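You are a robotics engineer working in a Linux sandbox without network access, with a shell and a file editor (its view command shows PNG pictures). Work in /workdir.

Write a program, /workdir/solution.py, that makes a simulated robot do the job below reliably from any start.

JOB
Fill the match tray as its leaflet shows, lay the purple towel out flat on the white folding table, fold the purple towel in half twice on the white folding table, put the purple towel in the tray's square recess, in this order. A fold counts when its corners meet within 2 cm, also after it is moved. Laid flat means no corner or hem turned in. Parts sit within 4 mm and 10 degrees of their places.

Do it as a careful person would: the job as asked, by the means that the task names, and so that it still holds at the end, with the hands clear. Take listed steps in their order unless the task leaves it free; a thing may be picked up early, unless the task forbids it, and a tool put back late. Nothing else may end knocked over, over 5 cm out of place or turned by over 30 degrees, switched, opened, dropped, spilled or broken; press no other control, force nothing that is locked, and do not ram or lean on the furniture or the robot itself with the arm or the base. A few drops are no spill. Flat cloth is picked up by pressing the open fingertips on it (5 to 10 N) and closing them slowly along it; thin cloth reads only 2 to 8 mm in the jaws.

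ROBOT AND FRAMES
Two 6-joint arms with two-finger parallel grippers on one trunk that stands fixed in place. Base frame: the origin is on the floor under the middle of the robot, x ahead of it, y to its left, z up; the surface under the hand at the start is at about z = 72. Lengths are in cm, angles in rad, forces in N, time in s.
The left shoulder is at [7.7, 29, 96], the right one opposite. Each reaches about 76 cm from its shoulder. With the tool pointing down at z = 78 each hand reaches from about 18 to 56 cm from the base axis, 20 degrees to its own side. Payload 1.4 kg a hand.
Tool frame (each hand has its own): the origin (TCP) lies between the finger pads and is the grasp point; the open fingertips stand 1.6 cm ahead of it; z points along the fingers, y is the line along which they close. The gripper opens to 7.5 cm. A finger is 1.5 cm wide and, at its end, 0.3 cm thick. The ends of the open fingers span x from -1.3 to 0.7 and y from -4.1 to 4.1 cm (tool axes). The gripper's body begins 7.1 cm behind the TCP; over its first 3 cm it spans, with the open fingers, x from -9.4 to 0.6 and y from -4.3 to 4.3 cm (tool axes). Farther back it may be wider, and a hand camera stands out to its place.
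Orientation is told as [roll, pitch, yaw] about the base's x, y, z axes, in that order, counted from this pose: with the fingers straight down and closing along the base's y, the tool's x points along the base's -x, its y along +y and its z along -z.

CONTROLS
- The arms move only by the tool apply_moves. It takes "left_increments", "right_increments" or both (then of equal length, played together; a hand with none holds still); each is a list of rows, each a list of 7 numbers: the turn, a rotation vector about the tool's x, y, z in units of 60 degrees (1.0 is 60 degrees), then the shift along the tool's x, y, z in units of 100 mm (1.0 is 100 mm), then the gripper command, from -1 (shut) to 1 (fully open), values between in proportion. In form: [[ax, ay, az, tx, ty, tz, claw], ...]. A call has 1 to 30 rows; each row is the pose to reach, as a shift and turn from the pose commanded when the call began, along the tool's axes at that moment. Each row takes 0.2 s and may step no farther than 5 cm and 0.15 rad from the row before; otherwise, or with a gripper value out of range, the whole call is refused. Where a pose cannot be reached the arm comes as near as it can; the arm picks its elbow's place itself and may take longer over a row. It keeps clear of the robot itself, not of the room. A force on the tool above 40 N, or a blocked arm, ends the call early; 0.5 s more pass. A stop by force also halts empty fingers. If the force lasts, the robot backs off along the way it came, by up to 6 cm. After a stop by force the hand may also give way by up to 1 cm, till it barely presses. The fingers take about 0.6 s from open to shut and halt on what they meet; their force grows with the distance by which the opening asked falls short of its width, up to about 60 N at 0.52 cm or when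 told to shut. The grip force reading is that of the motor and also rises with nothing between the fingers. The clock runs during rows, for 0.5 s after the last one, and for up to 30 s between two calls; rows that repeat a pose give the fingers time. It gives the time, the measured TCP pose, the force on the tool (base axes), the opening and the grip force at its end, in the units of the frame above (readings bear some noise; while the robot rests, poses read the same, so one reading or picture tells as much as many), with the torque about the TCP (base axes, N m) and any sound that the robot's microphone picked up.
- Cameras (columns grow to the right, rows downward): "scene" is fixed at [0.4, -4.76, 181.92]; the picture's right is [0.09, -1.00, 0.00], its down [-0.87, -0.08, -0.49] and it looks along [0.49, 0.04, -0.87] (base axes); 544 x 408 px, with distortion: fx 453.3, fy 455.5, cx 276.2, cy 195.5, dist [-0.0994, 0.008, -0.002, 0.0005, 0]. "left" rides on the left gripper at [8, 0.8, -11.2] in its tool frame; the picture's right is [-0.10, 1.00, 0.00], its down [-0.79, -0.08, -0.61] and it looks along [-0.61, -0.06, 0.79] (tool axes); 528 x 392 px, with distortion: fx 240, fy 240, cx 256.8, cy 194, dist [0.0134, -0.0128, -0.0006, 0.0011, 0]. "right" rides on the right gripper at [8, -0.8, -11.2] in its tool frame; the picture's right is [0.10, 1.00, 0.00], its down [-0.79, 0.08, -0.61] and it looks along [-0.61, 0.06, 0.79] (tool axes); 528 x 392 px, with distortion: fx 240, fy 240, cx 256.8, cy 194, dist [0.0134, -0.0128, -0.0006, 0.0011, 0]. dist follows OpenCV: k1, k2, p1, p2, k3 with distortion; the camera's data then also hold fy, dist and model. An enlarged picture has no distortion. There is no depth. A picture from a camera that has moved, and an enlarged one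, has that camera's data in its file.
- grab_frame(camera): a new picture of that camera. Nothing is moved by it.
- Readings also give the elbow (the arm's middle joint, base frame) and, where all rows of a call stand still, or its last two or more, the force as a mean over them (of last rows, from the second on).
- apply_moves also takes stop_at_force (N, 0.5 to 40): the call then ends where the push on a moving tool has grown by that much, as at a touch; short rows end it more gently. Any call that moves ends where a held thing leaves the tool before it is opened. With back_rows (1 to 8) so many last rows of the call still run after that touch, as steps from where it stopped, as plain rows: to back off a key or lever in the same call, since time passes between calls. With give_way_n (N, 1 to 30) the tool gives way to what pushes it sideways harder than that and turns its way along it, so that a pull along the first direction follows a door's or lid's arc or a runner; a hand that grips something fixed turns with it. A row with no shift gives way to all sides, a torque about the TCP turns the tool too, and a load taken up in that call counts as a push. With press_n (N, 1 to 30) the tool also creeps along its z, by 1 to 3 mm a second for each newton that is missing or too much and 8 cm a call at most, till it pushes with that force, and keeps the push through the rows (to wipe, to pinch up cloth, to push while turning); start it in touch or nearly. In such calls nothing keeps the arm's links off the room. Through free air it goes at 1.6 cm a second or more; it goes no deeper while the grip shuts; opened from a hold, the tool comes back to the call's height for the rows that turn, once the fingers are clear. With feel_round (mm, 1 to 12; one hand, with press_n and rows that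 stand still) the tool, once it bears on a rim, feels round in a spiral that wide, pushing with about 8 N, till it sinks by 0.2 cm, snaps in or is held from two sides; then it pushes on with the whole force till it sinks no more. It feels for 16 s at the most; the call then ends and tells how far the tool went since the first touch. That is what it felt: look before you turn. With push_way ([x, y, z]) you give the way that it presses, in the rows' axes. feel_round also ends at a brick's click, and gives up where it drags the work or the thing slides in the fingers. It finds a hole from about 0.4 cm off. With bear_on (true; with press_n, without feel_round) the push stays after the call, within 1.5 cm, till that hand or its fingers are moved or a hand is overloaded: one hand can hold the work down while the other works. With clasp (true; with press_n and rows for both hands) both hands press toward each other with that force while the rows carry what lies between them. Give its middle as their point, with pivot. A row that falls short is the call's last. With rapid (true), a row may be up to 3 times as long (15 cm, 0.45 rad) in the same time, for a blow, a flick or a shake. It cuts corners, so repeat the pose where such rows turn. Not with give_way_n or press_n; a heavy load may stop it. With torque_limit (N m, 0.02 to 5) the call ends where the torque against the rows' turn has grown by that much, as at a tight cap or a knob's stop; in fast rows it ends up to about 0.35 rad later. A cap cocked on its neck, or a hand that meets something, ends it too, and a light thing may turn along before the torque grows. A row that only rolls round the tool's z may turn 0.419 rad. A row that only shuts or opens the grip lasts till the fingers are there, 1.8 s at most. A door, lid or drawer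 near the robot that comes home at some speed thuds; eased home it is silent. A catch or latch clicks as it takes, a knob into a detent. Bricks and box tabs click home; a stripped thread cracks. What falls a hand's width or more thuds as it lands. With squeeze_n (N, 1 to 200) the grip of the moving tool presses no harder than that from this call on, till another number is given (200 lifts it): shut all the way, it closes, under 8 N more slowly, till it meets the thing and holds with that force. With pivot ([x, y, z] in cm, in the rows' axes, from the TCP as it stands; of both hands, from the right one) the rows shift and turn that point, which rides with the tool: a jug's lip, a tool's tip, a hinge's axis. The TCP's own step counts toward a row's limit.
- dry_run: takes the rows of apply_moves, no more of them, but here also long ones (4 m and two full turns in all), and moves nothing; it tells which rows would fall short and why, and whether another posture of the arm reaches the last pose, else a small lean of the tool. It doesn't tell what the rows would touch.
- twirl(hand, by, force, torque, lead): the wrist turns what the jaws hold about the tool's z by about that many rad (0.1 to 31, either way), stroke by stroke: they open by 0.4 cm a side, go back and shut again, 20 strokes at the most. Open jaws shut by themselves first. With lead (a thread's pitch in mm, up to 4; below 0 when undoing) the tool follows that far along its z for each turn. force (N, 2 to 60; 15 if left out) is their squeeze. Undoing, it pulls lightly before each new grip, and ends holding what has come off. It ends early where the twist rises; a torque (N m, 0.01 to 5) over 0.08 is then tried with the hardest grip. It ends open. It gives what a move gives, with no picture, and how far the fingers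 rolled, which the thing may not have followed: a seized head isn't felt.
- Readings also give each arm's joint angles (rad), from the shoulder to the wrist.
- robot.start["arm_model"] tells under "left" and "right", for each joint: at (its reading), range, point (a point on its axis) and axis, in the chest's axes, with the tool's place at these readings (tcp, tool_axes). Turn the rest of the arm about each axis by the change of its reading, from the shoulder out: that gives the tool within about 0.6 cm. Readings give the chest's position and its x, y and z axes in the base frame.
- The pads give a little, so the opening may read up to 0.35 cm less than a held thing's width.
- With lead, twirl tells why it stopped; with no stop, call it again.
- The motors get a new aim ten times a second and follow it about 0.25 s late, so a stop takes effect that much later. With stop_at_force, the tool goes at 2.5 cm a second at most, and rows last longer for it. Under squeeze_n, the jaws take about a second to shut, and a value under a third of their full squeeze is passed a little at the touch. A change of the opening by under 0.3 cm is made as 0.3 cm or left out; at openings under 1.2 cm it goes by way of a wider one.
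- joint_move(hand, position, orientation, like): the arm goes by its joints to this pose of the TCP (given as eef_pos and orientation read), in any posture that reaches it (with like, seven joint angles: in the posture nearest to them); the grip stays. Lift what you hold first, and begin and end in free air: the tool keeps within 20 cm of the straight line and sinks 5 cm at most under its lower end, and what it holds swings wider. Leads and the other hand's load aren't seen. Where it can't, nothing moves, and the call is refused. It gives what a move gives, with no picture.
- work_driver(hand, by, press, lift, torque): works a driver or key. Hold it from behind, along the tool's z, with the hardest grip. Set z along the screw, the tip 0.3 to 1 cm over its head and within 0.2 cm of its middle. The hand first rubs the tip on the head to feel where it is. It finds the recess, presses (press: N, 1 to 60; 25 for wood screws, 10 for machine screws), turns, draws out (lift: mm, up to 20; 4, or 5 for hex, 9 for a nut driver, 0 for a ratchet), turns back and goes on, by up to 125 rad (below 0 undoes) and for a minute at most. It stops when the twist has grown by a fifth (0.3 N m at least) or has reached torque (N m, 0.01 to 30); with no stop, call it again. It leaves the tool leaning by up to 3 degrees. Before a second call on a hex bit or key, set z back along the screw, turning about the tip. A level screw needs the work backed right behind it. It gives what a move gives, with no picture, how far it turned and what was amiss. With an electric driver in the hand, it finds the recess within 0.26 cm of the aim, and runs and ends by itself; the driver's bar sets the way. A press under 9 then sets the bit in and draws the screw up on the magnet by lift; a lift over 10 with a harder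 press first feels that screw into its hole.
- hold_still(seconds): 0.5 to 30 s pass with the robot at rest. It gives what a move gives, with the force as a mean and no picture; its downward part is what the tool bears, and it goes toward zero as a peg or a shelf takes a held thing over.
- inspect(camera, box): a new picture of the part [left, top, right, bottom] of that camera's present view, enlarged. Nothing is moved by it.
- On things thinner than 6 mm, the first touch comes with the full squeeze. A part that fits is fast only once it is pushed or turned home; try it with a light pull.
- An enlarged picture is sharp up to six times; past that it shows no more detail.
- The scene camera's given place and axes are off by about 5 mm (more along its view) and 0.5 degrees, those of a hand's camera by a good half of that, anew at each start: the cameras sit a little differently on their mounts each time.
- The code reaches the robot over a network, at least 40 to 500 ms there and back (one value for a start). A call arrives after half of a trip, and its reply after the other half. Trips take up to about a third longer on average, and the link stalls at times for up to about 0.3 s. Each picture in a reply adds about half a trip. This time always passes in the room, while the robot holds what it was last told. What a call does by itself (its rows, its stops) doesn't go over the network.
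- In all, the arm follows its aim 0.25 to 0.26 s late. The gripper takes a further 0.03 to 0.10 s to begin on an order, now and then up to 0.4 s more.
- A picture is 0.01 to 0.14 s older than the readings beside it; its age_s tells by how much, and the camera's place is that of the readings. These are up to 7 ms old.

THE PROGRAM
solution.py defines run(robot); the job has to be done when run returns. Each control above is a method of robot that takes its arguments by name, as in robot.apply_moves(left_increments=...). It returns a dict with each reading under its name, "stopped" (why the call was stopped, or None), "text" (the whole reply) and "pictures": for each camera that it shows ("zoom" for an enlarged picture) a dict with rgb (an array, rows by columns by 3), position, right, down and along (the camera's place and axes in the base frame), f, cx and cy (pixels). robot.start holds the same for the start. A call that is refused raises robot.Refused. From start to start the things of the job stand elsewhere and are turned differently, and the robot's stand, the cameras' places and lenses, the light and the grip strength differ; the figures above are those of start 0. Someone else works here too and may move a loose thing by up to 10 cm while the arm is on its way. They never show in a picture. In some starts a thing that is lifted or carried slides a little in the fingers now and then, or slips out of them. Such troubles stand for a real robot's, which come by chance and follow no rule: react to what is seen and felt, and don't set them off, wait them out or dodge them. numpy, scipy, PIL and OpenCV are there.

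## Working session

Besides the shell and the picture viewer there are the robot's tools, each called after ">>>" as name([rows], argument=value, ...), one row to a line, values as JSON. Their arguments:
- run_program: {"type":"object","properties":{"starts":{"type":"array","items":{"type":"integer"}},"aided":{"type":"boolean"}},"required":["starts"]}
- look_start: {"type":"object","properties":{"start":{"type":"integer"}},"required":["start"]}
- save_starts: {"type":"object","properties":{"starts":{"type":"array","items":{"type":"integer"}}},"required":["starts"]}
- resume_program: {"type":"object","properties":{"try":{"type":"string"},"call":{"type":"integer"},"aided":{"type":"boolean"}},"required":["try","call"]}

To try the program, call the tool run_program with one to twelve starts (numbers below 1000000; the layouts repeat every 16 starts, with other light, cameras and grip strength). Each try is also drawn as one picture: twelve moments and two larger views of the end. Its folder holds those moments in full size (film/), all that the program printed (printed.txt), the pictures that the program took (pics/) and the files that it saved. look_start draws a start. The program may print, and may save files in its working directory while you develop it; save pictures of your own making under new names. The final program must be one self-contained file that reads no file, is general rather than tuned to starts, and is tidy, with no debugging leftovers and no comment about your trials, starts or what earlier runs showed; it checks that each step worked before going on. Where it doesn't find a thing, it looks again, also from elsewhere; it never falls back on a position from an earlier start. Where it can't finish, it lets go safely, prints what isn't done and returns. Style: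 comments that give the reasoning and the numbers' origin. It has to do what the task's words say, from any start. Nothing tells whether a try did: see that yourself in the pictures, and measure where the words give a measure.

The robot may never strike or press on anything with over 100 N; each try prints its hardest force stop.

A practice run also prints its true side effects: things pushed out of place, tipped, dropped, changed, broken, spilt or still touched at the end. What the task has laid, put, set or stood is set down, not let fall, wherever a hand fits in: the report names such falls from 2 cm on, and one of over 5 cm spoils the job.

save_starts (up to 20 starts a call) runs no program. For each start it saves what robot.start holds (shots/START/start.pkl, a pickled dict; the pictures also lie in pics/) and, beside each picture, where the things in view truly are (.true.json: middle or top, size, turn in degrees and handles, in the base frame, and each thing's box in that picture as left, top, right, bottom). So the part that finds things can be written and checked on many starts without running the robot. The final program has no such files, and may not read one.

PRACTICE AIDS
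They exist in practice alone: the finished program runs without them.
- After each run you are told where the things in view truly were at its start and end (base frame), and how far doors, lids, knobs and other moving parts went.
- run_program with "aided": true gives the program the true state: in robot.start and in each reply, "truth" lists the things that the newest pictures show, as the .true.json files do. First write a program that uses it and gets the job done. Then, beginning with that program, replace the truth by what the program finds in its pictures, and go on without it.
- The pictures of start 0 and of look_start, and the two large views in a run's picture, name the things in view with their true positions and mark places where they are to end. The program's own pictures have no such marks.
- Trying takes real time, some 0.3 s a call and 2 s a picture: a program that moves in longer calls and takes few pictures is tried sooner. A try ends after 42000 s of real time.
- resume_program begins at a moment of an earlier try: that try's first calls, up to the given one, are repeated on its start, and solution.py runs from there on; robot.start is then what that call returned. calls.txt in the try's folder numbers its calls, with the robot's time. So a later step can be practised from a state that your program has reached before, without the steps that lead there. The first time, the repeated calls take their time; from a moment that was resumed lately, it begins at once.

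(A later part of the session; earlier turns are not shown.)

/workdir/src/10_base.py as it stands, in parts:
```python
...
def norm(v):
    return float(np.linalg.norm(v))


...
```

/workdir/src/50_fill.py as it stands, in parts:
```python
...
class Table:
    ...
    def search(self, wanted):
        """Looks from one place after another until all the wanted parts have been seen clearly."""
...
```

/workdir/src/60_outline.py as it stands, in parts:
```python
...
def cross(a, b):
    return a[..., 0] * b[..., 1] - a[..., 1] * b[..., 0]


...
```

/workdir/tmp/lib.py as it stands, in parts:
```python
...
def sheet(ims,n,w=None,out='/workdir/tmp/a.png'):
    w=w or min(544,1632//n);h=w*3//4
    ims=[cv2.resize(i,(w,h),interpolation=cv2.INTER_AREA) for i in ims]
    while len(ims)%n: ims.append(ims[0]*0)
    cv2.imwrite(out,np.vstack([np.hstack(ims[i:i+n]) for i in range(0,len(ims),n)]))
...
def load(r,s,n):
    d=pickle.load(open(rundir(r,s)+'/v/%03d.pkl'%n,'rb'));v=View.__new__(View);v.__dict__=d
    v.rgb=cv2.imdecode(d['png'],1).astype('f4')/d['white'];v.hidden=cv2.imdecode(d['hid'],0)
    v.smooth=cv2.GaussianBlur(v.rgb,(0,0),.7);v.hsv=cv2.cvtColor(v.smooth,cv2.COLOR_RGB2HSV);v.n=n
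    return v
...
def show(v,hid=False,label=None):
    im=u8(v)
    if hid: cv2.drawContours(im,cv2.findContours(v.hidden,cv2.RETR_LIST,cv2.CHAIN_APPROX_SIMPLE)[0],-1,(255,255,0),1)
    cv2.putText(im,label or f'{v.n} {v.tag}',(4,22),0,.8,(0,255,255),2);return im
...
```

```bash
cd /workdir && for s in 176 177 179 183 187 189 190 191; do echo "== $s"; grep -hE "after_first_fold|after_second_fold|in_recess|\] unfold|STOPPED|RAISED" runs/047_start$s/dev.txt | sed -e 's/OWN \[\[.*\]\]//' -e 's/lowest.*//' | cut -c1-150; done
```

```text
== 176
[ 559.7 2781 p90] after_first_fold 1.509 aims [0.05 0.45] miss [0.63 0.11] 
[ 594.6 3043 p98] after_second_fold 1.678 aims [0.3  0.25] miss [-0.45 -0.02] hidden [0.16 0.33 1.25 1.12]  maxH 1.50 max3 2.20
[ 636.2 3302 p107] in_recess 2.458  maxH 2.41 max3 2.74
[ 661.9 3494 p109] unfold True 2 True
[ 677.2 3532 p113] after_first_fold 3.241 aims [0.05 0.45] miss [ 0.48 -1.58] 
[ 710.5 3716 p117] unfold True 1 False
[ 766.8 3957 p129] after_first_fold 2.131 aims [-0.19  1.05] miss [0.16 0.72] 
[ 798.6 4114 p133] unfold True 1 False
[ 852.9 4382 p145] after_first_fold 1.658 aims [-0.27  0.69] miss [0.76 0.06] 
[ 889.3 4664 p153] after_second_fold 2.162 aims [0.3  0.25] miss [0.51 0.17] hidden [-0.45  0.02  0.55  1.15]  maxH 1.25 max3 2.14
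[ 909.5 4841 p155] unfold True 2 False
[ 921.7 4867 p159] after_first_fold 2.174 aims [-0.27  0.69] miss [ 0.87 -0.21] 
[ 954.4 5020 p163] unfold True 1 False
[1010.0 5250 p175] after_first_fold 1.476 aims [-0.7  0.8] miss [-0.01  0.26] 
[1048.5 5515 p183] after_second_fold 1.278 aims [0.05 0.16] miss [-0.03 -0.04] hidden [-0.53  0.16  0.28  1.15]  maxH 1.17 max3 2.14
[1089.7 5882 p192] in_recess 3.066  maxH 2.77 max3 3.02
[1115.4 6120 p194] unfold True 2 True
[1171.7 6268 p201] after_first_fold 3.533 aims [-0.7  0.8] miss [ 0.68 -1.87] 
[1204.8 6469 p205] unfold True 1 False
[1220.8 6506 p207] approach RAISED Capped()
[1220.8 6506 p207] pinch RAISED Capped()
[1220.8 6506 p207] fold RAISED Capped()
== 177
[ 568.8 2666 p81] after_first_fold 1.478 aims [0.05 0.45] miss [ 0.37 -0.03] 
[ 619.7 3023 p89] after_second_fold 2.141 aims [0.3  0.25] miss [0.24 0.34] hidden [-0.    0.12  0.52  1.1 ]  maxH 1.58 max3 2.07
[ 642.4 3217 p91] unfold True 2 False
[ 727.0 3638 p98] pinch RAISED Mishap()
[ 727.0 3638 p98] spread RAISED Mishap()
[ 893.1 4454 p114] pinch RAISED Mishap()
[ 893.1 4454 p114] spread RAISED Mishap()
[ 937.8 4712 p119] follow RAISED Mishap()
[ 937.8 4712 p119] spread RAISED Mishap()
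== 179
[ 528.6 2408 p79] after_first_fold 1.809 aims [0.05 0.45] miss [ 0.5  -0.58] 
[ 571.9 2667 p88] after_second_fold 2.32 aims [0.3  0.25] miss [-0.51  0.56] hidden [0.49 0.93 1.35 0.12]  maxH 1.77 max3 2.67
[ 592.2 2878 p90] unfold True 2 False
[ 610.8 2936 p95] after_first_fold 2.12 aims [0.05 0.45] miss [ 0.64 -0.69] 
[ 646.8 3142 p99] unfold True 1 False
[ 717.4 3388 p112] after_first_fold 2.263 aims [-0.27  0.8 ] miss [0.83 0.48] 
[ 753.0 3572 p116] unfold True 1 False
[ 824.1 3842 p129] after_first_fold 1.721 aims [-0.68  0.56] miss [-0.37  0.18] 
[ 868.7 4056 p138] after_second_fold 1.427 aims [ 0.55 -0.03] miss [ 0.46 -0.01] hidden [-0.66  0.39 -0.5   1.04]  maxH 1.30 max3 2.09
[ 881.1 4081 p139] approach RAISED Mishap()
[ 881.1 4081 p139] scoop RAISED Mishap()
[ 900.7 4125 p143] after_second_fold 1.438 aims [ 0.55 -0.03] miss [0.46 0.01] hidden [-0.66  0.37 -0.5   1.02]  maxH 1.30 max3 2.09
[ 945.3 4460 p152] in_recess 2.236  maxH 2.24 max3 2.81
[ 973.5 4757 p154] unfold True 2 True
[1009.3 4837 p159] after_first_fold 2.306 aims [-0.68  0.56] miss [ 0.45 -0.69] 
[1060.5 5258 p164] unfold True 1 False
== 183
[ 363.1 1428 p64] pinch RAISED Mishap()
[ 363.1 1428 p64] spread RAISED Mishap()
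[ 575.3 2776 p89] after_first_fold 1.343 aims [0.05 0.45] miss [ 0.13 -0.1 ] 
[ 625.0 3099 p97] after_second_fold 2.056 aims [0.3  0.25] miss [ 0.13 -0.13] hidden [-0.    0.78  0.25  1.48]  maxH 1.51 max3 2.96
[ 646.8 3276 p99] unfold True 2 False
[ 669.1 3322 p103] after_first_fold 1.872 aims [0.05 0.45] miss [ 0.41 -0.36] 
[ 718.5 3566 p111] after_second_fold 1.768 aims [0.24 0.31] miss [-0.08  0.19] hidden [0.22 0.24 0.52 1.04]  maxH 1.43 max3 2.52
[ 765.6 3837 p120] in_recess 2.354  maxH 2.06 max3 2.74
[ 792.2 4044 p122] unfold True 2 True
[ 842.7 4150 p128] after_first_fold 3.629 aims [0.05 0.45] miss [ 0.91 -1.76] 
[ 878.5 4348 p132] unfold True 1 False
[ 947.2 4711 p144] after_first_fold 1.984 aims [-0.41  1.05] miss [0.12 0.66] 
[ 983.2 4894 p148] unfold True 1 False
[1052.7 5181 p160] after_first_fold 1.692 aims [-0.46  0.72] miss [-0.46  0.22] 
[1101.6 5493 p168] after_second_fold 1.693 aims [0.24 0.31] miss [0.58 0.1 ] hidden [-0.92  0.34 -0.71  1.09]  maxH 1.53 max3 2.20
[1148.4 5875 p177] in_recess 1.524  maxH 1.49 max3 2.21
== 187
[1108.0 4646 p128] after_first_fold 1.805 aims [0.05 0.45] miss [ 0.19 -0.35] 
[1151.3 4896 p136] after_second_fold 1.9 aims [0.3  0.25] miss [-0.01  0.1 ] hidden [0.28 0.41 0.51 1.13]  maxH 1.43 max3 2.27
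[1201.1 5209 p145] in_recess 2.146  maxH 1.99 max3 2.15
[1229.9 5543 p147] unfold True 2 True
[1246.9 5601 p151] after_first_fold 2.952 aims [0.05 0.45] miss [ 0.3  -1.65] 
[1283.7 5864 p155] unfold True 1 False
== 189
[ 474.7 2465 p81] after_first_fold 1.79 aims [0.05 0.45] miss [ 0.32 -0.27] 
[ 509.7 2701 p89] after_second_fold 2.096 aims [0.3  0.25] miss [0.05 0.21] hidden [0.15 0.34 0.56 1.18]  maxH 1.49 max3 2.24
[ 529.7 2916 p91] unfold True 2 False
[ 542.1 2956 p95] after_first_fold 2.128 aims [0.05 0.45] miss [ 0.43 -0.41] 
[ 575.1 3168 p99] unfold True 1 False
[ 630.1 3392 p111] after_first_fold 1.789 aims [-0.17  0.66] miss [0.2  0.56] 
[ 666.9 3586 p119] after_second_fold 1.814 aims [0.27 0.14] miss [0.12 0.2 ] hidden [-0.24 -0.17  0.72  1.15]  maxH 1.00 max3 2.16
[ 708.3 3819 p128] in_recess 2.115  maxH 1.97 max3 2.54
[ 734.1 4018 p130] unfold True 2 True
[ 750.3 4052 p134] after_first_fold 2.073 aims [-0.17  0.66] miss [-0.02 -0.77] 
[ 783.7 4216 p138] unfold True 1 False
[ 839.8 4547 p150] after_first_fold 2.582 aims [-0.16  1.04] miss [0.84 0.66] 
[ 873.2 4760 p154] unfold True 1 False
[ 985.3 5328 p171] after_first_fold 1.83 aims [-0.58  0.71] miss [0.51 0.31] 
[1021.7 5613 p179] after_second_fold 2.06 aims [0.27 0.14] miss [0.21 0.08] hidden [-0.13  0.11  1.25  1.06]  maxH 1.49 max3 2.03
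[1042.6 5827 p181] unfold True 2 False
[1055.5 5862 p185] after_first_fold 1.843 aims [-0.58  0.71] miss [0.52 0.22] 
[1093.5 6093 p193] after_second_fold 1.683 aims [0.17 0.11] miss [-0.47  0.09] hidden [-0.05  0.07  1.31  1.06]  maxH 1.35 max3 2.06
[1135.8 6391 p202] in_recess 1.875  maxH 1.70 max3 2.16
== 190
[ 492.4 2199 p74] pinch RAISED Mishap()
[ 492.4 2199 p74] spread RAISED Mishap()
[ 536.7 2328 p80] pinch RAISED Mishap()
[ 536.7 2328 p80] spread RAISED Mishap()
[ 697.2 3126 p98] pinch RAISED Mishap()
[ 697.2 3126 p98] fold RAISED Mishap()
[ 716.8 3169 p102] pinch RAISED Mishap()
[ 716.8 3169 p102] fold RAISED Mishap()
[ 777.9 3403 p114] after_first_fold 1.801 aims [0.05 0.45] miss [0.24 0.43] 
[ 819.9 3621 p122] after_second_fold 1.849 aims [0.3  0.25] miss [ 0.27 -0.01] hidden [-0.27  0.05  0.73  1.36]  maxH 1.43 max3 2.04
[ 839.0 3672 p124] STOPPED stopped in row 9 (right hand): the force on the tool passed its limit at 40 N (the readings are from after the stop); the c
[ 839.0 3672 p124] scoop RAISED Mishap()
[ 856.7 3737 p127] after_second_fold 2.196 aims [0.3  0.25] miss [ 0.16 -0.06] hidden [-0.05  0.31  0.94  1.64]  maxH 1.77 max3 2.20
[ 880.7 3889 p129] unfold True 2 False
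[ 894.5 3919 p133] after_first_fold 2.047 aims [0.05 0.45] miss [0.36 0.48] 
[ 931.1 4078 p137] unfold True 1 False
[ 935.5 4088 p137] STOPPED stopped in row 16 (left hand): the arm was blocked; the commanded pose is now the measured one
[ 990.6 4342 p149] after_first_fold 1.591 aims [-0.13  0.21] miss [-0.22 -0.14] 
[1030.8 4653 p157] after_second_fold 1.722 aims [0.22 0.28] miss [0.41 0.01] hidden [-0.48  0.51 -0.32  1.19]  maxH 1.40 max3 2.06
[1074.3 4929 p166] in_recess 1.836  maxH 1.80 max3 2.02
== 191
[ 565.7 2722 p85] after_first_fold 1.973 aims [0.05 0.45] miss [ 0.43 -0.42] 
[ 598.0 2957 p89] unfold True 1 False
[ 678.7 3252 p101] after_first_fold 1.538 aims [-0.17  0.66] miss [0.1  0.11] 
[ 731.6 3472 p109] after_second_fold 1.994 aims [0.3  0.25] miss [0.02 0.2 ] hidden [0.28 0.01 0.94 1.12]  maxH 1.30 max3 2.19
[ 753.5 3636 p111] unfold True 2 False
[ 782.0 3699 p115] after_first_fold 1.751 aims [-0.17  0.66] miss [-0.14 -0.57] 
[ 832.9 3924 p123] after_second_fold 1.539 aims [0.29 0.15] miss [-0.3   0.09] hidden [0.77 0.45 0.45 0.77]  maxH 1.20 max3 2.06
[ 877.0 4169 p132] in_recess 1.57  maxH 1.65 max3 2.23
```

```bash
cd /workdir && cat > tmp/g1.py <<'EOF'
# true corner offsets through folds and stow in run 047
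import re,glob,numpy as np,pickle
np.set_printoptions(precision=2,suppress=True,linewidth=220,floatmode='fixed',sign=' ')
V=lambda s:np.array([float(x) for x in s.split()])
F1,F2,S=[],[],[]
for d in sorted(glob.glob('/workdir/runs/047_start*/dev.txt')):
    s=d.split('start')[1][:3];fresh=False
    for l in open(d):
        if 'TRUE open' in l:
            o=np.array(eval(re.search(r'(\[\[.*\]\])',l)[1]));op=float(l.split('open')[1].split()[0])
            if op>0.93:
                e=[o[1]-o[0],o[2]-o[1]];a=max([k*x for x in e for k in(1,-1)],key=lambda x:x[0]);a[2]=0;a=a/np.linalg.norm(a);lf=np.cross([0,0,1],a);A=np.array([a,lf])
                idx={(i,j):int((o@(i*a+j*lf)).argmax()) for i in(1,-1) for j in(1,-1)};order=[idx[-1,-1],idx[1,-1],idx[1,1],idx[-1,1]]
        if '] fold True' in l: fresh=True
        m=re.search(r'\] (after_first_fold|after_second_fold|in_recess) ([\d.]+)',l)
        if not m: continue
        o=np.array(eval(re.search(r'OWN (\[\[.*?\]\])',l)[1]))[order];p=o@A.T;gap=float(m[2])
        if m[1]=='after_first_fold':
            aims=V(re.search(r'aims \[([^\]]*)\]',l)[1]);miss=V(re.search(r'miss \[([^\]]*)\]',l)[1]);R,L=p[1]-p[0],p[2]-p[3]
            if fresh: F1.append((s,aims,miss,L,R,gap))
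        elif m[1]=='after_second_fold':
            aims=V(re.search(r'aims \[([^\]]*)\]',l)[1]);hid=V(re.search(r'hidden \[([^\]]*)\]',l)[1]).reshape(2,2);q=p[1:]-p[0];pre=(q,gap,hid,L,R)
            if fresh: F2.append((s,aims,L,R,q,gap,hid))
        else: S.append((s,*pre,(o[1:]-o[0])[:,:2],gap))
        fresh=False
pickle.dump((F1,F2,S),open('/workdir/tmp/g1.pkl','wb'))
if __name__=='__main__':
    print('FIRST');[print(s,'aims',a,'miss',m,'L',L,'R',R,'true miss',np.array([(L[0]+R[0])/2+.15,(L[0]-R[0]+L[1]+R[1])/3.6-.45]),g) for s,a,m,L,R,g in F1]
    print('SECOND');[print(s,'aims',a,'L',L,'R',R,'C',q[0],'B',q[1],'A',q[2],g,'errA',h[0]-(.15,-.6)-q[2],'errB',h[1]-(.35,.15)-q[1]) for s,a,L,R,q,g,h in F2]
    print('STOW');[print(s,'pre C',q[0],'B',q[1],'A',q[2],'creep C',(r-q)[0],'B',(r-q)[1],'A',(r-q)[2],'pred',g,'meas',g2,'true %.2f'%max(np.linalg.norm(x-y) for x in np.r_[r,[[0,0]]] for y in r)) for s,q,g,h,L,R,r,g2 in S]
EOF
python3 tmp/g1.py
```

```text
FIRST
176 aims [ 0.05  0.45] miss [ 0.63  0.11] L [ 0.99  0.16] R [ 0.14  1.03] true miss [ 0.71  0.12] 1.509
176 aims [-0.19  1.05] miss [ 0.16  0.72] L [ 0.67  0.92] R [-0.75  1.68] true miss [ 0.11  0.67] 2.131
176 aims [-0.27  0.69] miss [ 0.76  0.06] L [ 0.79  0.32] R [ 0.47  1.12] true miss [ 0.78  0.04] 1.658
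176 aims [-0.70  0.80] miss [-0.01  0.26] L [ 0.59  0.15] R [-0.86  0.73] true miss [ 0.01  0.20] 1.476
177 aims [ 0.05  0.45] miss [ 0.37 -0.03] L [ 0.40  0.21] R [ 0.18  1.00] true miss [ 0.44 -0.05] 1.478
179 aims [ 0.05  0.45] miss [ 0.50 -0.58] L [ 0.71 -1.52] R [ 0.20  0.73] true miss [ 0.61 -0.53] 1.809
179 aims [-0.27  0.80] miss [ 0.83  0.48] L [ 1.56  0.35] R [-0.21  1.28] true miss [ 0.83  0.50] 2.263
179 aims [-0.68  0.56] miss [-0.37  0.18] L [ 0.15  0.42] R [-0.98  1.50] true miss [-0.26  0.40] 1.721
180 aims [ 0.05  0.45] miss [-0.21  0.34] L [ 0.46  0.45] R [-1.10  0.89] true miss [-0.17  0.35] 1.563
181 aims [ 0.05  0.45] miss [ 0.10 -0.19] L [-0.60 -0.10] R [-0.30  0.40] true miss [-0.30 -0.45] 1.643
183 aims [ 0.05  0.45] miss [ 0.13 -0.10] L [-0.01  0.30] R [-0.13  1.00] true miss [ 0.08 -0.06] 1.343
183 aims [-0.41  1.05] miss [ 0.12  0.66] L [ 1.11  0.60] R [-1.32  1.19] true miss [ 0.05  0.72] 1.984
183 aims [-0.46  0.72] miss [-0.46  0.22] L [ 0.00  0.61] R [-1.31  1.21] true miss [-0.50  0.42] 1.692
185 aims [ 0.05  0.45] miss [-0.05 -0.14] L [ 0.23  0.54] R [-0.50  0.64] true miss [ 0.01  0.08] 1.55
187 aims [ 0.05  0.45] miss [ 0.19 -0.35] L [ 0.08  0.12] R [ 0.31  0.47] true miss [ 0.35 -0.35] 1.805
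188 aims [ 0.05  0.45] miss [ 0.23 -0.30] L [ 0.41 -0.29] R [-0.12  0.70] true miss [ 0.29 -0.19] 1.628
189 aims [ 0.05  0.45] miss [ 0.32 -0.27] L [ 0.19  0.12] R [ 0.01  0.71] true miss [ 0.25 -0.17] 1.79
189 aims [-0.17  0.66] miss [ 0.20  0.56] L [ 0.65  0.57] R [-0.68  1.74] true miss [ 0.13  0.56] 1.789
189 aims [-0.16  1.04] miss [ 0.84  0.66] L [ 1.69  0.85] R [-0.27  1.43] true miss [ 0.86  0.73] 2.582
189 aims [-0.58  0.71] miss [ 0.51  0.31] L [ 1.29  0.19] R [-0.58  1.06] true miss [ 0.51  0.42] 1.83
190 aims [ 0.05  0.45] miss [ 0.24  0.43] L [ 0.93  0.54] R [-0.49  1.34] true miss [ 0.37  0.47] 1.801
190 aims [-0.13  0.21] miss [-0.22 -0.14] L [-0.40  0.31] R [-0.57  0.57] true miss [-0.33 -0.16] 1.591
191 aims [ 0.05  0.45] miss [ 0.43 -0.42] L [ 0.10  0.30] R [ 0.40  0.40] true miss [ 0.40 -0.34] 1.973
191 aims [-0.17  0.66] miss [ 0.10  0.11] L [ 0.54  0.46] R [-0.45  0.64] true miss [ 0.19  0.13] 1.538
SECOND
176 aims [ 0.30  0.25] L [ 0.99  0.16] R [ 0.14  1.03] C [ 0.27  0.85] B [ 1.05  1.08] A [-0.04  0.90] 1.678 errA [ 0.05  0.03] errB [-0.15 -0.11]
176 aims [ 0.30  0.25] L [ 0.79  0.32] R [ 0.47  1.12] C [ 0.57  1.12] B [ 0.57  1.12] A [-0.32  0.69] 2.162 errA [-0.28 -0.07] errB [-0.37 -0.12]
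176 aims [ 0.05  0.16] L [ 0.59  0.15] R [-0.86  0.73] C [-0.68  0.95] B [ 0.02  1.00] A [-0.47  0.86] 1.278 errA [-0.21 -0.10] errB [-0.09 -0.00]
177 aims [ 0.30  0.25] L [ 0.40  0.21] R [ 0.18  1.00] C [ 0.47  1.51] B [ 0.18  1.00] A [-0.22  0.80] 2.141 errA [ 0.07 -0.08] errB [-0.01 -0.05]
179 aims [ 0.30  0.25] L [ 0.71 -1.52] R [ 0.20  0.73] C [ 0.20  0.73] B [ 0.98  0.23] A [ 0.27  1.75] 2.32 errA [ 0.07 -0.22] errB [ 0.02 -0.26]
179 aims [ 0.55 -0.03] L [ 0.15  0.42] R [-0.98  1.50] C [-1.03  0.18] B [-0.64  1.13] A [-0.88  0.60] 1.427 errA [ 0.07  0.39] errB [-0.21 -0.24]
180 aims [ 0.30  0.25] L [ 0.46  0.45] R [-1.10  0.89] C [-0.71  1.03] B [-0.60  0.94] A [-0.96  0.50] 1.524 errA [ 0.12  0.22] errB [ 0.17  0.30]
181 aims [ 0.30  0.25] L [-0.60 -0.10] R [-0.30  0.40] C [-0.50  1.20] B [-0.60  1.10] A [ 0.00  1.20] 1.612 errA [-0.74 -0.20] errB [-0.01 -0.07]
183 aims [ 0.30  0.25] L [-0.01  0.30] R [-0.13  1.00] C [ 0.17  1.11] B [-0.24  1.49] A [-0.23  1.19] 2.056 errA [ 0.08  0.19] errB [ 0.14 -0.16]
183 aims [ 0.24  0.31] L [-0.01  0.30] R [ 0.29  0.51] C [ 0.17  1.21] B [ 0.26  1.41] A [ 0.27  1.21] 1.768 errA [-0.20 -0.37] errB [-0.09 -0.52]
183 aims [ 0.24  0.31] L [ 0.00  0.61] R [-1.31  1.21] C [-1.00  1.16] B [-1.15  0.83] A [-1.07  0.33] 1.693 errA [-0.00  0.61] errB [ 0.09  0.11]
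185 aims [ 0.30  0.25] L [ 0.23  0.54] R [-0.50  0.64] C [-0.26  1.07] B [-0.07  1.20] A [-0.30  0.66] 1.443 errA [ 0.28  0.43] errB [ 0.09 -0.13]
187 aims [ 0.30  0.25] L [ 0.08  0.12] R [ 0.31  0.47] C [ 0.33  1.39] B [ 0.27  1.18] A [ 0.19  1.06] 1.9 errA [-0.06 -0.05] errB [-0.11 -0.20]
188 aims [ 0.30  0.25] L [ 0.41 -0.29] R [-0.12  0.70] C [-0.03  1.00] B [ 0.47  0.92] A [-0.04  1.20] 1.634 errA [ 0.22  0.07] errB [-0.03 -0.14]
189 aims [ 0.30  0.25] L [ 0.19  0.12] R [ 0.01  0.71] C [ 0.32  1.45] B [ 0.25  1.24] A [-0.03  1.00] 2.096 errA [ 0.03 -0.06] errB [-0.04 -0.21]
189 aims [ 0.27  0.14] L [ 0.65  0.57] R [-0.68  1.74] C [-0.53  0.25] B [ 0.21  0.93] A [-0.34  0.37] 1.814 errA [-0.05  0.06] errB [ 0.16  0.07]
189 aims [ 0.27  0.14] L [ 1.29  0.19] R [-0.58  1.06] C [-0.52  0.26] B [ 0.84  0.86] A [-0.44  0.57] 2.06 errA [ 0.16  0.14] errB [ 0.06  0.05]
189 aims [ 0.17  0.11] L [ 1.18  0.28] R [-0.44  0.57] C [-0.27  0.98] B [ 0.83  1.06] A [-0.45  0.67] 1.683 errA [ 0.25 -0.00] errB [ 0.13 -0.15]
190 aims [ 0.30  0.25] L [ 0.93  0.54] R [-0.49  1.34] C [-0.54  0.23] B [ 0.67  1.00] A [-0.34  0.26] 1.849 errA [-0.08  0.39] errB [-0.29  0.21]
190 aims [ 0.22  0.28] L [-0.40  0.31] R [-0.57  0.57] C [-0.37  1.35] B [-0.73  1.15] A [-0.21  0.77] 1.722 errA [-0.42  0.34] errB [ 0.06 -0.11]
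191 aims [ 0.30  0.25] L [ 0.54  0.46] R [-0.45  0.64] C [-0.43  0.94] B [ 0.20  1.29] A [-0.34  0.83] 1.994 errA [ 0.47 -0.22] errB [ 0.39 -0.32]
191 aims [ 0.29  0.15] L [ 0.44  0.47] R [-0.25  0.62] C [-0.21  1.12] B [ 0.19  1.19] A [-0.34  0.73] 1.539 errA [ 0.96  0.32] errB [-0.09 -0.57]
STOW
176 pre C [ 0.27  0.85] B [ 1.05  1.08] A [-0.04  0.90] creep C [ 0.43  0.35] B [ 0.55  0.72] A [ 0.54 -0.00] pred 1.678 meas 2.458 true 2.41
176 pre C [-0.68  0.95] B [ 0.02  1.00] A [-0.47  0.86] creep C [ 0.78  0.55] B [ 1.18  1.50] A [ 1.17  0.64] pred 1.278 meas 3.066 true 2.77
179 pre C [-1.03  0.18] B [-0.64  1.13] A [-0.88  0.60] creep C [ 0.63  0.42] B [ 0.24  1.07] A [ 0.38  0.10] pred 1.438 meas 2.236 true 2.24
180 pre C [-0.71  1.03] B [-0.60  0.94] A [-0.96  0.50] creep C [ 0.51  0.37] B [ 0.40  0.26] A [ 0.36 -0.50] pred 1.524 meas 1.537 true 1.46
181 pre C [-0.50  1.20] B [-0.60  1.10] A [ 0.00  1.20] creep C [-0.00  0.20] B [ 0.10  0.40] A [-0.10 -0.50] pred 1.612 meas 1.587 true 1.58
183 pre C [ 0.17  1.21] B [ 0.26  1.41] A [ 0.27  1.21] creep C [ 0.03  0.49] B [ 0.24  0.59] A [ 0.13  0.09] pred 1.768 meas 2.354 true 2.06
183 pre C [-1.00  1.16] B [-1.15  0.83] A [-1.07  0.33] creep C [ 0.50  0.24] B [ 0.45  0.07] A [ 0.37 -0.33] pred 1.693 meas 1.524 true 1.49
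185 pre C [-0.10  1.40] B [-0.00  1.41] A [-0.13  0.89] creep C [ 0.30  0.00] B [ 0.30 -0.21] A [-0.07 -0.89] pred 1.74 meas 1.941 true 1.46
187 pre C [ 0.33  1.39] B [ 0.27  1.18] A [ 0.19  1.06] creep C [ 0.27  0.51] B [ 0.23  0.42] A [ 0.21 -0.06] pred 1.9 meas 2.146 true 1.99
188 pre C [-0.03  1.00] B [ 0.47  0.92] A [-0.04  1.20] creep C [ 0.23  0.20] B [ 0.23  0.48] A [ 0.14 -0.40] pred 1.634 meas 1.829 true 1.57
189 pre C [-0.53  0.25] B [ 0.21  0.93] A [-0.34  0.37] creep C [ 0.43  0.25] B [ 0.59  0.87] A [ 0.54  0.23] pred 1.814 meas 2.115 true 1.97
189 pre C [-0.27  0.98] B [ 0.83  1.06] A [-0.45  0.67] creep C [ 0.37  0.22] B [ 0.17  0.24] A [ 0.25 -0.57] pred 1.683 meas 1.875 true 1.70
190 pre C [-0.37  1.35] B [-0.73  1.15] A [-0.21  0.77] creep C [ 0.37  0.45] B [ 0.33  0.25] A [ 0.11 -0.37] pred 1.722 meas 1.836 true 1.80
191 pre C [-0.21  1.12] B [ 0.19  1.19] A [-0.34  0.73] creep C [ 0.31  0.48] B [ 0.21  0.41] A [ 0.24 -0.33] pred 1.539 meas 1.57 true 1.65
```

```bash
cd /workdir && cat tmp/v1.py; cat > tmp/g2.py <<'EOF'
# every logged stow: corners relative to the top one, before and after, in the packet's axes
import re,glob,numpy as np,pickle
np.set_printoptions(precision=2,suppress=True,linewidth=220,floatmode='fixed',sign=' ')
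def ax(d): t=np.radians(d);return np.array([[np.cos(t),np.sin(t),0],[-np.sin(t),np.cos(t),0]])
S=[]
for d in sorted(glob.glob('/workdir/runs/04[3-9]_start*/dev.txt')):
    name=d.split('/')[-2];o=None
    for l in open(d):
        if 'TRUE open' in l: o=np.array(eval(re.search(r'(\[\[.*\]\])',l)[1]))
        m=re.search(r'plan_stow \((-?\d+), (-?\d+)\) \((-?\d+), (-?\d+)\) end \[([^\]]*)\]',l)
        if m: y0,t0,y1,t1=map(int,m.groups()[:4]);u=float(m[5].split()[0])
        m=re.search(r'\] scoop gap ([\d.]+)',l)
        if m: gap=float(m[1])
        if l.startswith('     CORNERS') and o is not None:
            e=np.array(eval(re.search(r'(\[\[.*\]\])',l)[1]));k=np.argsort(-o[:,2]);p,q=(o[k]-o[k[0]])[1:]@ax(y0).T,(e[k]-e[k[0]])[1:]@ax(y1).T
            S.append((name,y0,t0,y1,gap,p,q,o[k,2],e[k,2]))
            if __name__=='__main__': print(name[:3],name[9:].ljust(3),'yaw %3d>%3d tilt %2d gap %.2f'%(y0,y1,t0,gap),'pre C',p[0],'B',p[1],'A',p[2],'creep',(q-p)[0],(q-p)[1],(q-p)[2],'z',o[k[0],2],e[k[0],2],'%.2f'%max(np.linalg.norm(x-y) for x in np.r_[q,[[0,0]]] for y in q))
pickle.dump(S,open('/workdir/tmp/g2.pkl','wb'))
EOF
python3 tmp/g2.py
```

```text
ORDER=(144,147,148,149,150,152,154,156,157,158,159,160)
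K=ORDER.index(START) if START in ORDER else 0
GATHER,DRAG=(0.0,0.8)[K%2],(2.0,3.2)[K//2%2]
CAP=900
_init8=Towel.__init__
def _i8(self,table):
    log('VARIANT',GATHER,DRAG);_init8(self,table)
Towel.__init__=_i8
043 129 yaw  -3>  1 tilt  0 gap 0.90 pre C [-0.35  0.98] B [-0.35 -0.92] A [-0.56 -0.73] creep [ 0.88  0.41] [ 0.85  0.91] [ 0.55 -0.07] z 74.2 74.6 2.26
043 131 yaw -11>  4 tilt -4 gap 0.84 pre C [ 0.12  0.94] B [ 0.57 -0.30] A [-0.08 -0.63] creep [ 0.47  0.32] [ 0.68  0.91] [ 0.43 -0.10] z 74.6 75.1 2.00
043 132 yaw  -7>  0 tilt  0 gap 0.85 pre C [-0.05  1.20] B [ 0.47  0.26] A [-0.27 -0.24] creep [ 0.25 -0.00] [ 0.23  0.24] [ 0.57 -0.16] z 74.1 74.4 1.60
043 135 yaw  -4>  4 tilt -4 gap 0.89 pre C [-0.36  0.78] B [-0.20 -0.01] A [-0.48 -0.33] creep [ 0.75  0.50] [ 0.75  0.68] [ 0.76  0.01] z 74.2 74.7 1.60
043 136 yaw   6>  8 tilt -4 gap 0.82 pre C [-0.13  0.72] B [ 0.80 -0.08] A [-0.36 -0.57] creep [ 0.59  0.43] [ 0.50  0.71] [ 0.70  0.11] z 74.4 74.7 1.60
043 139 yaw  -2>  8 tilt -4 gap 0.70 pre C [-0.71  0.38] B [ 0.21 -0.19] A [-0.50 -0.02] creep [ 1.26  1.37] [ 1.26  1.30] [ 1.08  0.54] z 74.1 74.3 1.84
043 140 yaw   0>  4 tilt  0 gap 0.72 pre C [ 0.00  1.30] B [-0.30  0.40] A [-0.40  0.40] creep [ 0.42  0.37] [ 0.36  0.40] [ 0.21 -0.19] z 74.3 74.6 1.73
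046 149 yaw   6>  8 tilt -4 gap 0.90 pre C [ 0.22  1.18] B [-0.13  0.72] A [-0.43  0.65] creep [ 0.49  0.33] [ 0.15  0.19] [ 0.05 -0.49] z 74.4 74.8 1.75
046 150 yaw  -8>  0 tilt  0 gap 0.87 pre C [ 0.11  0.62] B [ 0.83 -0.89] A [ 0.28  0.85] creep [ 0.49  0.38] [ 0.37 -0.11] [ 0.12 -0.55] z 74.0 74.2 2.09
046 152 yaw   6>  9 tilt -4 gap 0.90 pre C [-0.16  1.32] B [-0.44  0.55] A [-0.35  0.54] creep [ 0.48  0.04] [ 0.47  0.26] [ 0.16 -0.41] z 74.1 74.5 1.40
046 154 yaw -14>  0 tilt  0 gap 0.88 pre C [-0.12  0.90] B [ 0.19  0.05] A [-0.44 -0.32] creep [ 0.72  0.40] [ 0.71  0.35] [ 0.24 -0.78] z 74.2 74.6 2.53
046 157 yaw -12>  0 tilt  0 gap 0.83 pre C [-1.33  0.02] B [-0.48  0.82] A [-1.31 -0.07] creep [ 0.23  0.08] [ 0.38  0.48] [ 0.31 -0.53] z 74.1 74.5 2.10
046 158 yaw   1>  0 tilt  0 gap 0.80 pre C [-0.40  0.01] B [ 1.29 -0.32] A [-0.81 -0.79] creep [ 1.10  0.59] [ 0.81  0.42] [ 0.41 -0.91] z 73.9 74.0 3.08
047 176 yaw  -5>  0 tilt  0 gap 0.74 pre C [ 0.33  0.83] B [ 1.12  1.00] A [ 0.02  0.91] creep [ 0.37  0.37] [ 0.48  0.80] [ 0.48 -0.01] z 74.3 74.5 2.41
047 176 yaw  -7>  0 tilt  0 gap 0.70 pre C [-0.72  0.92] B [-0.02  1.00] A [-0.51  0.84] creep [ 0.82  0.58] [ 1.22  1.50] [ 1.21  0.66] z 74.2 74.5 2.77
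047 179 yaw -10>  8 tilt -4 gap 0.78 pre C [-1.04  0.12] B [-0.70  1.09] A [-0.91  0.55] creep [ 0.72  0.53] [ 0.61  1.14] [ 0.51  0.21] z 74.1 74.7 2.24
047 180 yaw  -6>  0 tilt  0 gap 0.83 pre C [-0.71  1.03] B [-0.60  0.94] A [-0.96  0.50] creep [ 0.51  0.37] [ 0.40  0.26] [ 0.36 -0.50] z 74.1 74.4 1.46
047 181 yaw   1>  4 tilt -4 gap 0.80 pre C [-0.48  1.21] B [-0.58  1.11] A [ 0.02  1.20] creep [ 0.08  0.22] [ 0.19  0.42] [-0.07 -0.49] z 74.5 74.9 1.58
047 183 yaw  -3>  4 tilt -4 gap 0.76 pre C [ 0.14  1.21] B [ 0.23  1.41] A [ 0.24  1.21] creep [ 0.18  0.47] [ 0.41  0.55] [ 0.25  0.05] z 74.5 74.9 2.06
047 183 yaw -10>  4 tilt -4 gap 0.80 pre C [-1.01  1.14] B [-1.16  0.81] A [-1.07  0.32] creep [ 0.61  0.29] [ 0.52  0.14] [ 0.37 -0.27] z 74.2 74.8 1.49
047 185 yaw  -3>  0 tilt  0 gap 0.81 pre C [ 0.03  1.40] B [ 0.13  1.41] A [-0.05  0.90] creep [ 0.17 -0.00] [ 0.17 -0.21] [-0.15 -0.90] z 74.5 74.8 1.46
047 187 yaw -13>  4 tilt -4 gap 0.75 pre C [ 0.29  1.40] B [ 0.24  1.18] A [ 0.16  1.06] creep [ 0.44  0.45] [ 0.37  0.38] [ 0.30 -0.09] z 74.3 74.5 1.99
047 188 yaw   5>  4 tilt  0 gap 0.86 pre C [ 0.09  1.00] B [ 0.58  0.85] A [ 0.10  1.20] creep [ 0.20  0.19] [ 0.22  0.49] [ 0.05 -0.40] z 74.3 74.7 1.57
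047 189 yaw  -6>  0 tilt  0 gap 0.77 pre C [-0.53  0.25] B [ 0.20  0.93] A [-0.34  0.37] creep [ 0.43  0.25] [ 0.60  0.87] [ 0.54  0.23] z 74.4 74.8 1.97
047 189 yaw  -2>  0 tilt  0 gap 0.86 pre C [-0.23  0.99] B [ 0.86  1.03] A [-0.42  0.69] creep [ 0.33  0.21] [ 0.14  0.27] [ 0.22 -0.59] z 74.2 74.5 1.70
047 190 yaw -21>  0 tilt  0 gap 0.87 pre C [-0.50  1.31] B [-0.84  1.07] A [-0.29  0.75] creep [ 0.50  0.49] [ 0.44  0.33] [ 0.19 -0.35] z 74.2 74.6 1.80
047 191 yaw   8>  0 tilt  0 gap 0.69 pre C [-0.14  1.13] B [ 0.27  1.17] A [-0.30  0.75] creep [ 0.24  0.47] [ 0.13  0.43] [ 0.20 -0.35] z 74.3 74.7 1.65
```

```bash
cd /workdir && cat > tmp/g3.py <<'EOF'
import re,glob,numpy as np
np.set_printoptions(precision=1,suppress=True,linewidth=220,floatmode='fixed',sign=' ')
V=lambda s:np.array([float(x) for x in s.split()])
def ax(d): t=np.radians(d);return np.array([[np.cos(t),np.sin(t),0],[-np.sin(t),np.cos(t),0],[0,0,1]])
for d in sorted(glob.glob('/workdir/runs/04[67]_start*/dev.txt')):
    name=d.split('/')[-2];on=False
    for l in open(d):
        if 'TRUE open' in l: o=np.array(eval(re.search(r'(\[\[.*\]\])',l)[1]));k=np.argsort(-o[:,2])
        m=re.search(r'plan_stow \((-?\d+), (-?\d+)\) \((-?\d+), (-?\d+)\) end \[([^\]]*)\]',l)
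        if m: y0,t0,y1,t1=map(int,m.groups()[:4]);on=True;out=[]
        m=re.search(r'found_by \w+ \[([^\]]*)\] \[([^\]]*)\]',l)
        if m: pt=V(m[1])+V(m[2]);cor=V(m[2])
        m=re.search(r'p(\d+)\] scoop gap ([\d.]+) tip \[([^\]]*)\] F \[([^\]]*)\]',l)
        if m: head='p%s gap %s tip %s cor %s F %s depth %.1f'%(m[1],m[2],ax(y0)@(V(m[3])-pt),(ax(y0)@cor)[:2],V(m[4]),(ax(y0)@(o[k[3]]-pt))[1])
        m=re.search(r'\]    own (\[\[.*\]\])',l)
        if m and on: e=np.array(eval(m[1]));out.append(e)
        if l.startswith('     CORNERS') and on:
            e=np.array(eval(re.search(r'(\[\[.*\]\])',l)[1]));on=False
            rel=lambda e,y:((e[k]-e[k[0]])[1:]@ax(y).T)[:,1]
            print(name[2:3],name[9:],head,'|',*[rel(x,y)-rel(o,y0) for x,y in zip(out+[e],(y0,y1,y1,y1))],'A moved',(ax(y0)@(out[0][k[3]]-o[k[3]]))[:2])
EOF
python3 tmp/g3.py
```

```text
6 149 p96 gap 0.9 tip [ 3.4  2.4  1.1] cor [-0.1 -0.8] F [-0.9 -2.1  4.0] depth 12.8 | [ 0.2  0.1 -0.2] [ 0.1 -0.2 -1.0] [ 0.4  0.3 -0.4] [ 0.3  0.2 -0.5] A moved [-1.6 -7.5]
6 150 p107 gap 0.87 tip [ 3.8  2.6  1.0] cor [-0.4  0.3] F [-0.8 -2.0  3.9] depth 12.7 | [ 0.2 -0.2 -0.3] [ 0.3 -0.2 -0.7] [ 0.4 -0.0 -0.4] [ 0.4 -0.1 -0.5] A moved [-0.6 -8.0]
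6 152 p94 gap 0.9 tip [ 3.4  2.7  1.1] cor [-0.3 -0.4] F [-1.1 -2.1  3.9] depth 12.7 | [ 0.2  0.2 -0.0] [-0.1  0.1 -0.6] [ 0.1  0.3 -0.3] [ 0.0  0.3 -0.4] A moved [-1.7 -7.9]
6 154 p87 gap 0.88 tip [ 3.6  2.7  1.1] cor [-0.6 -1.3] F [-0.7 -2.1  3.2] depth 12.2 | [ 0.1 -0.1 -0.2] [ 0.3  0.1 -1.1] [ 0.5  0.5 -0.7] [ 0.4  0.4 -0.8] A moved [-1.2 -8.7]
6 157 p86 gap 0.83 tip [ 3.7  2.7  1.1] cor [-0.2  0.6] F [-0.8 -1.9  3.5] depth 11.8 | [-0.1 -0.0 -0.4] [-0.3  0.1 -1.1] [ 0.2  0.6 -0.4] [ 0.1  0.5 -0.5] A moved [-0.9 -9.4]
6 158 p120 gap 0.8 tip [ 3.6  2.5  1.0] cor [ 0.3 -1.1] F [-0.9 -1.9  3.4] depth 11.7 | [ 0.2 -0.0 -0.2] [ 0.4  0.3 -1.0] [ 0.7  0.5 -0.8] [ 0.6  0.4 -0.9] A moved [-1.2 -8.5]
7 176 p100 gap 0.74 tip [ 3.7  2.8  1.5] cor [ 0.1  0.6] F [-0.6 -2.2  4.0] depth 12.3 | [ 0.1  0.2  0.2] [ 0.1  0.5 -0.3] [ 0.4  0.9  0.1] [ 0.4  0.8 -0.0] A moved [-0.9 -7.3]
7 176 p185 gap 0.7 tip [ 3.7  2.8  1.6] cor [ 0.0  0.7] F [-1.5 -2.3  4.1] depth 12.2 | [ 0.5  1.0  0.8] [ 0.4  1.2  0.4] [ 0.6  1.6  0.8] [ 0.6  1.5  0.7] A moved [-1.1 -7.7]
7 179 p145 gap 0.78 tip [ 3.6  2.5  1.2] cor [-0.3  0.7] F [-1.2 -2.8  3.6] depth 12.1 | [ 0.5  0.5  0.4] [ 0.2  0.5 -0.5] [ 0.6  1.4  0.4] [ 0.5  1.1  0.2] A moved [-0.8 -7.1]
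7 180 p94 gap 0.83 tip [ 3.7  2.8  1.2] cor [-0.3  0.4] F [-0.8 -2.0  3.3] depth 12.7 | [ 0.3  0.3 -0.2] [ 0.2  0.1 -1.0] [ 0.4  0.4 -0.5] [ 0.4  0.3 -0.5] A moved [-0.9 -8.5]
7 181 p94 gap 0.8 tip [ 3.4  2.7  1.3] cor [-0.2  0.5] F [-0.5 -1.9  3.9] depth 12.7 | [-0.1 -0.1 -0.2] [-0.2 -0.1 -0.9] [ 0.2  0.4 -0.4] [ 0.2  0.4 -0.5] A moved [-1.6 -8.0]
7 183 p113 gap 0.76 tip [ 3.5  2.7  1.3] cor [-0.3  0.6] F [-1.0 -1.9  4.7] depth 12.4 | [ 0.1  0.1 -0.1] [ 0.1  0.1 -0.4] [ 0.5  0.5  0.1] [ 0.5  0.5  0.1] A moved [-1.1 -8.5]
7 183 p170 gap 0.8 tip [ 3.6  2.8  1.2] cor [-0.3  0.6] F [-1.2 -2.1  4.4] depth 12.2 | [ 0.2 -0.0 -0.1] [-0.0 -0.3 -0.8] [ 0.4  0.2 -0.2] [ 0.3  0.1 -0.3] A moved [-1.1 -8.4]
7 185 p116 gap 0.81 tip [ 3.5  2.6  1.2] cor [-0.5 -1.3] F [-0.3 -2.1  4.5] depth 12.7 | [-0.2 -0.3 -0.6] [-0.1 -0.3 -1.1] [ 0.1 -0.1 -0.8] [-0.0 -0.2 -0.9] A moved [-1.2 -8.0]
7 187 p138 gap 0.75 tip [ 3.5  2.5  1.2] cor [-0.4  0.5] F [-0.8 -2.8  4.3] depth 12.4 | [ 0.3  0.2  0.1] [ 0.3  0.2 -0.4] [ 0.5  0.5  0.0] [ 0.5  0.4 -0.1] A moved [-1.1 -8.7]
7 188 p109 gap 0.86 tip [ 3.9  2.5  1.0] cor [ 0.1 -0.2] F [-1.2 -1.9  4.1] depth 12.9 | [ 0.4  0.3  0.1] [ 0.1  0.2 -0.7] [ 0.3  0.7 -0.2] [ 0.2  0.5 -0.4] A moved [-1.6 -8.0]
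7 189 p121 gap 0.77 tip [ 3.7  2.9  1.3] cor [-0.4  0.5] F [ 0.0 -1.6  3.6] depth 12.0 | [ 0.1  0.4  0.3] [-0.0  0.5 -0.2] [ 0.3  1.0  0.3] [ 0.3  0.9  0.2] A moved [-1.4 -8.2]
7 189 p195 gap 0.86 tip [ 3.5  2.7  1.2] cor [-0.4  0.4] F [ 0.1 -1.4  3.7] depth 12.4 | [ 0.1  0.0 -0.2] [ 0.0 -0.0 -1.0] [ 0.2  0.4 -0.5] [ 0.2  0.3 -0.6] A moved [-1.1 -7.6]
7 190 p159 gap 0.87 tip [ 3.4  2.6  1.0] cor [-0.0  0.3] F [-0.7 -2.2  3.9] depth 12.2 | [ 0.5  0.4  0.3] [ 0.2  0.0 -0.7] [ 0.5  0.4 -0.2] [ 0.5  0.3 -0.3] A moved [-1.0 -7.9]
7 191 p125 gap 0.69 tip [ 3.7  2.5  1.3] cor [-0.1  0.0] F [-0.6 -1.9  3.8] depth 12.5 | [ 0.5  0.5  0.2] [ 0.3  0.1 -0.6] [ 0.5  0.4 -0.2] [ 0.5  0.4 -0.3] A moved [-1.4 -7.3]
```

```bash
cd /workdir && cat > tmp/g4.py <<'EOF'
exec(open('/workdir/tmp/lib.py').read())
ims=[]
for s,n in (176,100),(176,185),(179,145),(183,113),(187,138),(189,121),(180,94),(181,94),(183,170),(188,109),(189,195),(190,159):
    v=load(47,s,n);ims.append(show(v,label=f'{s}/{n} {v.tag}'))
sheet(ims,3,520)
EOF
python3 tmp/g4.py
```

```text
(no output)
```

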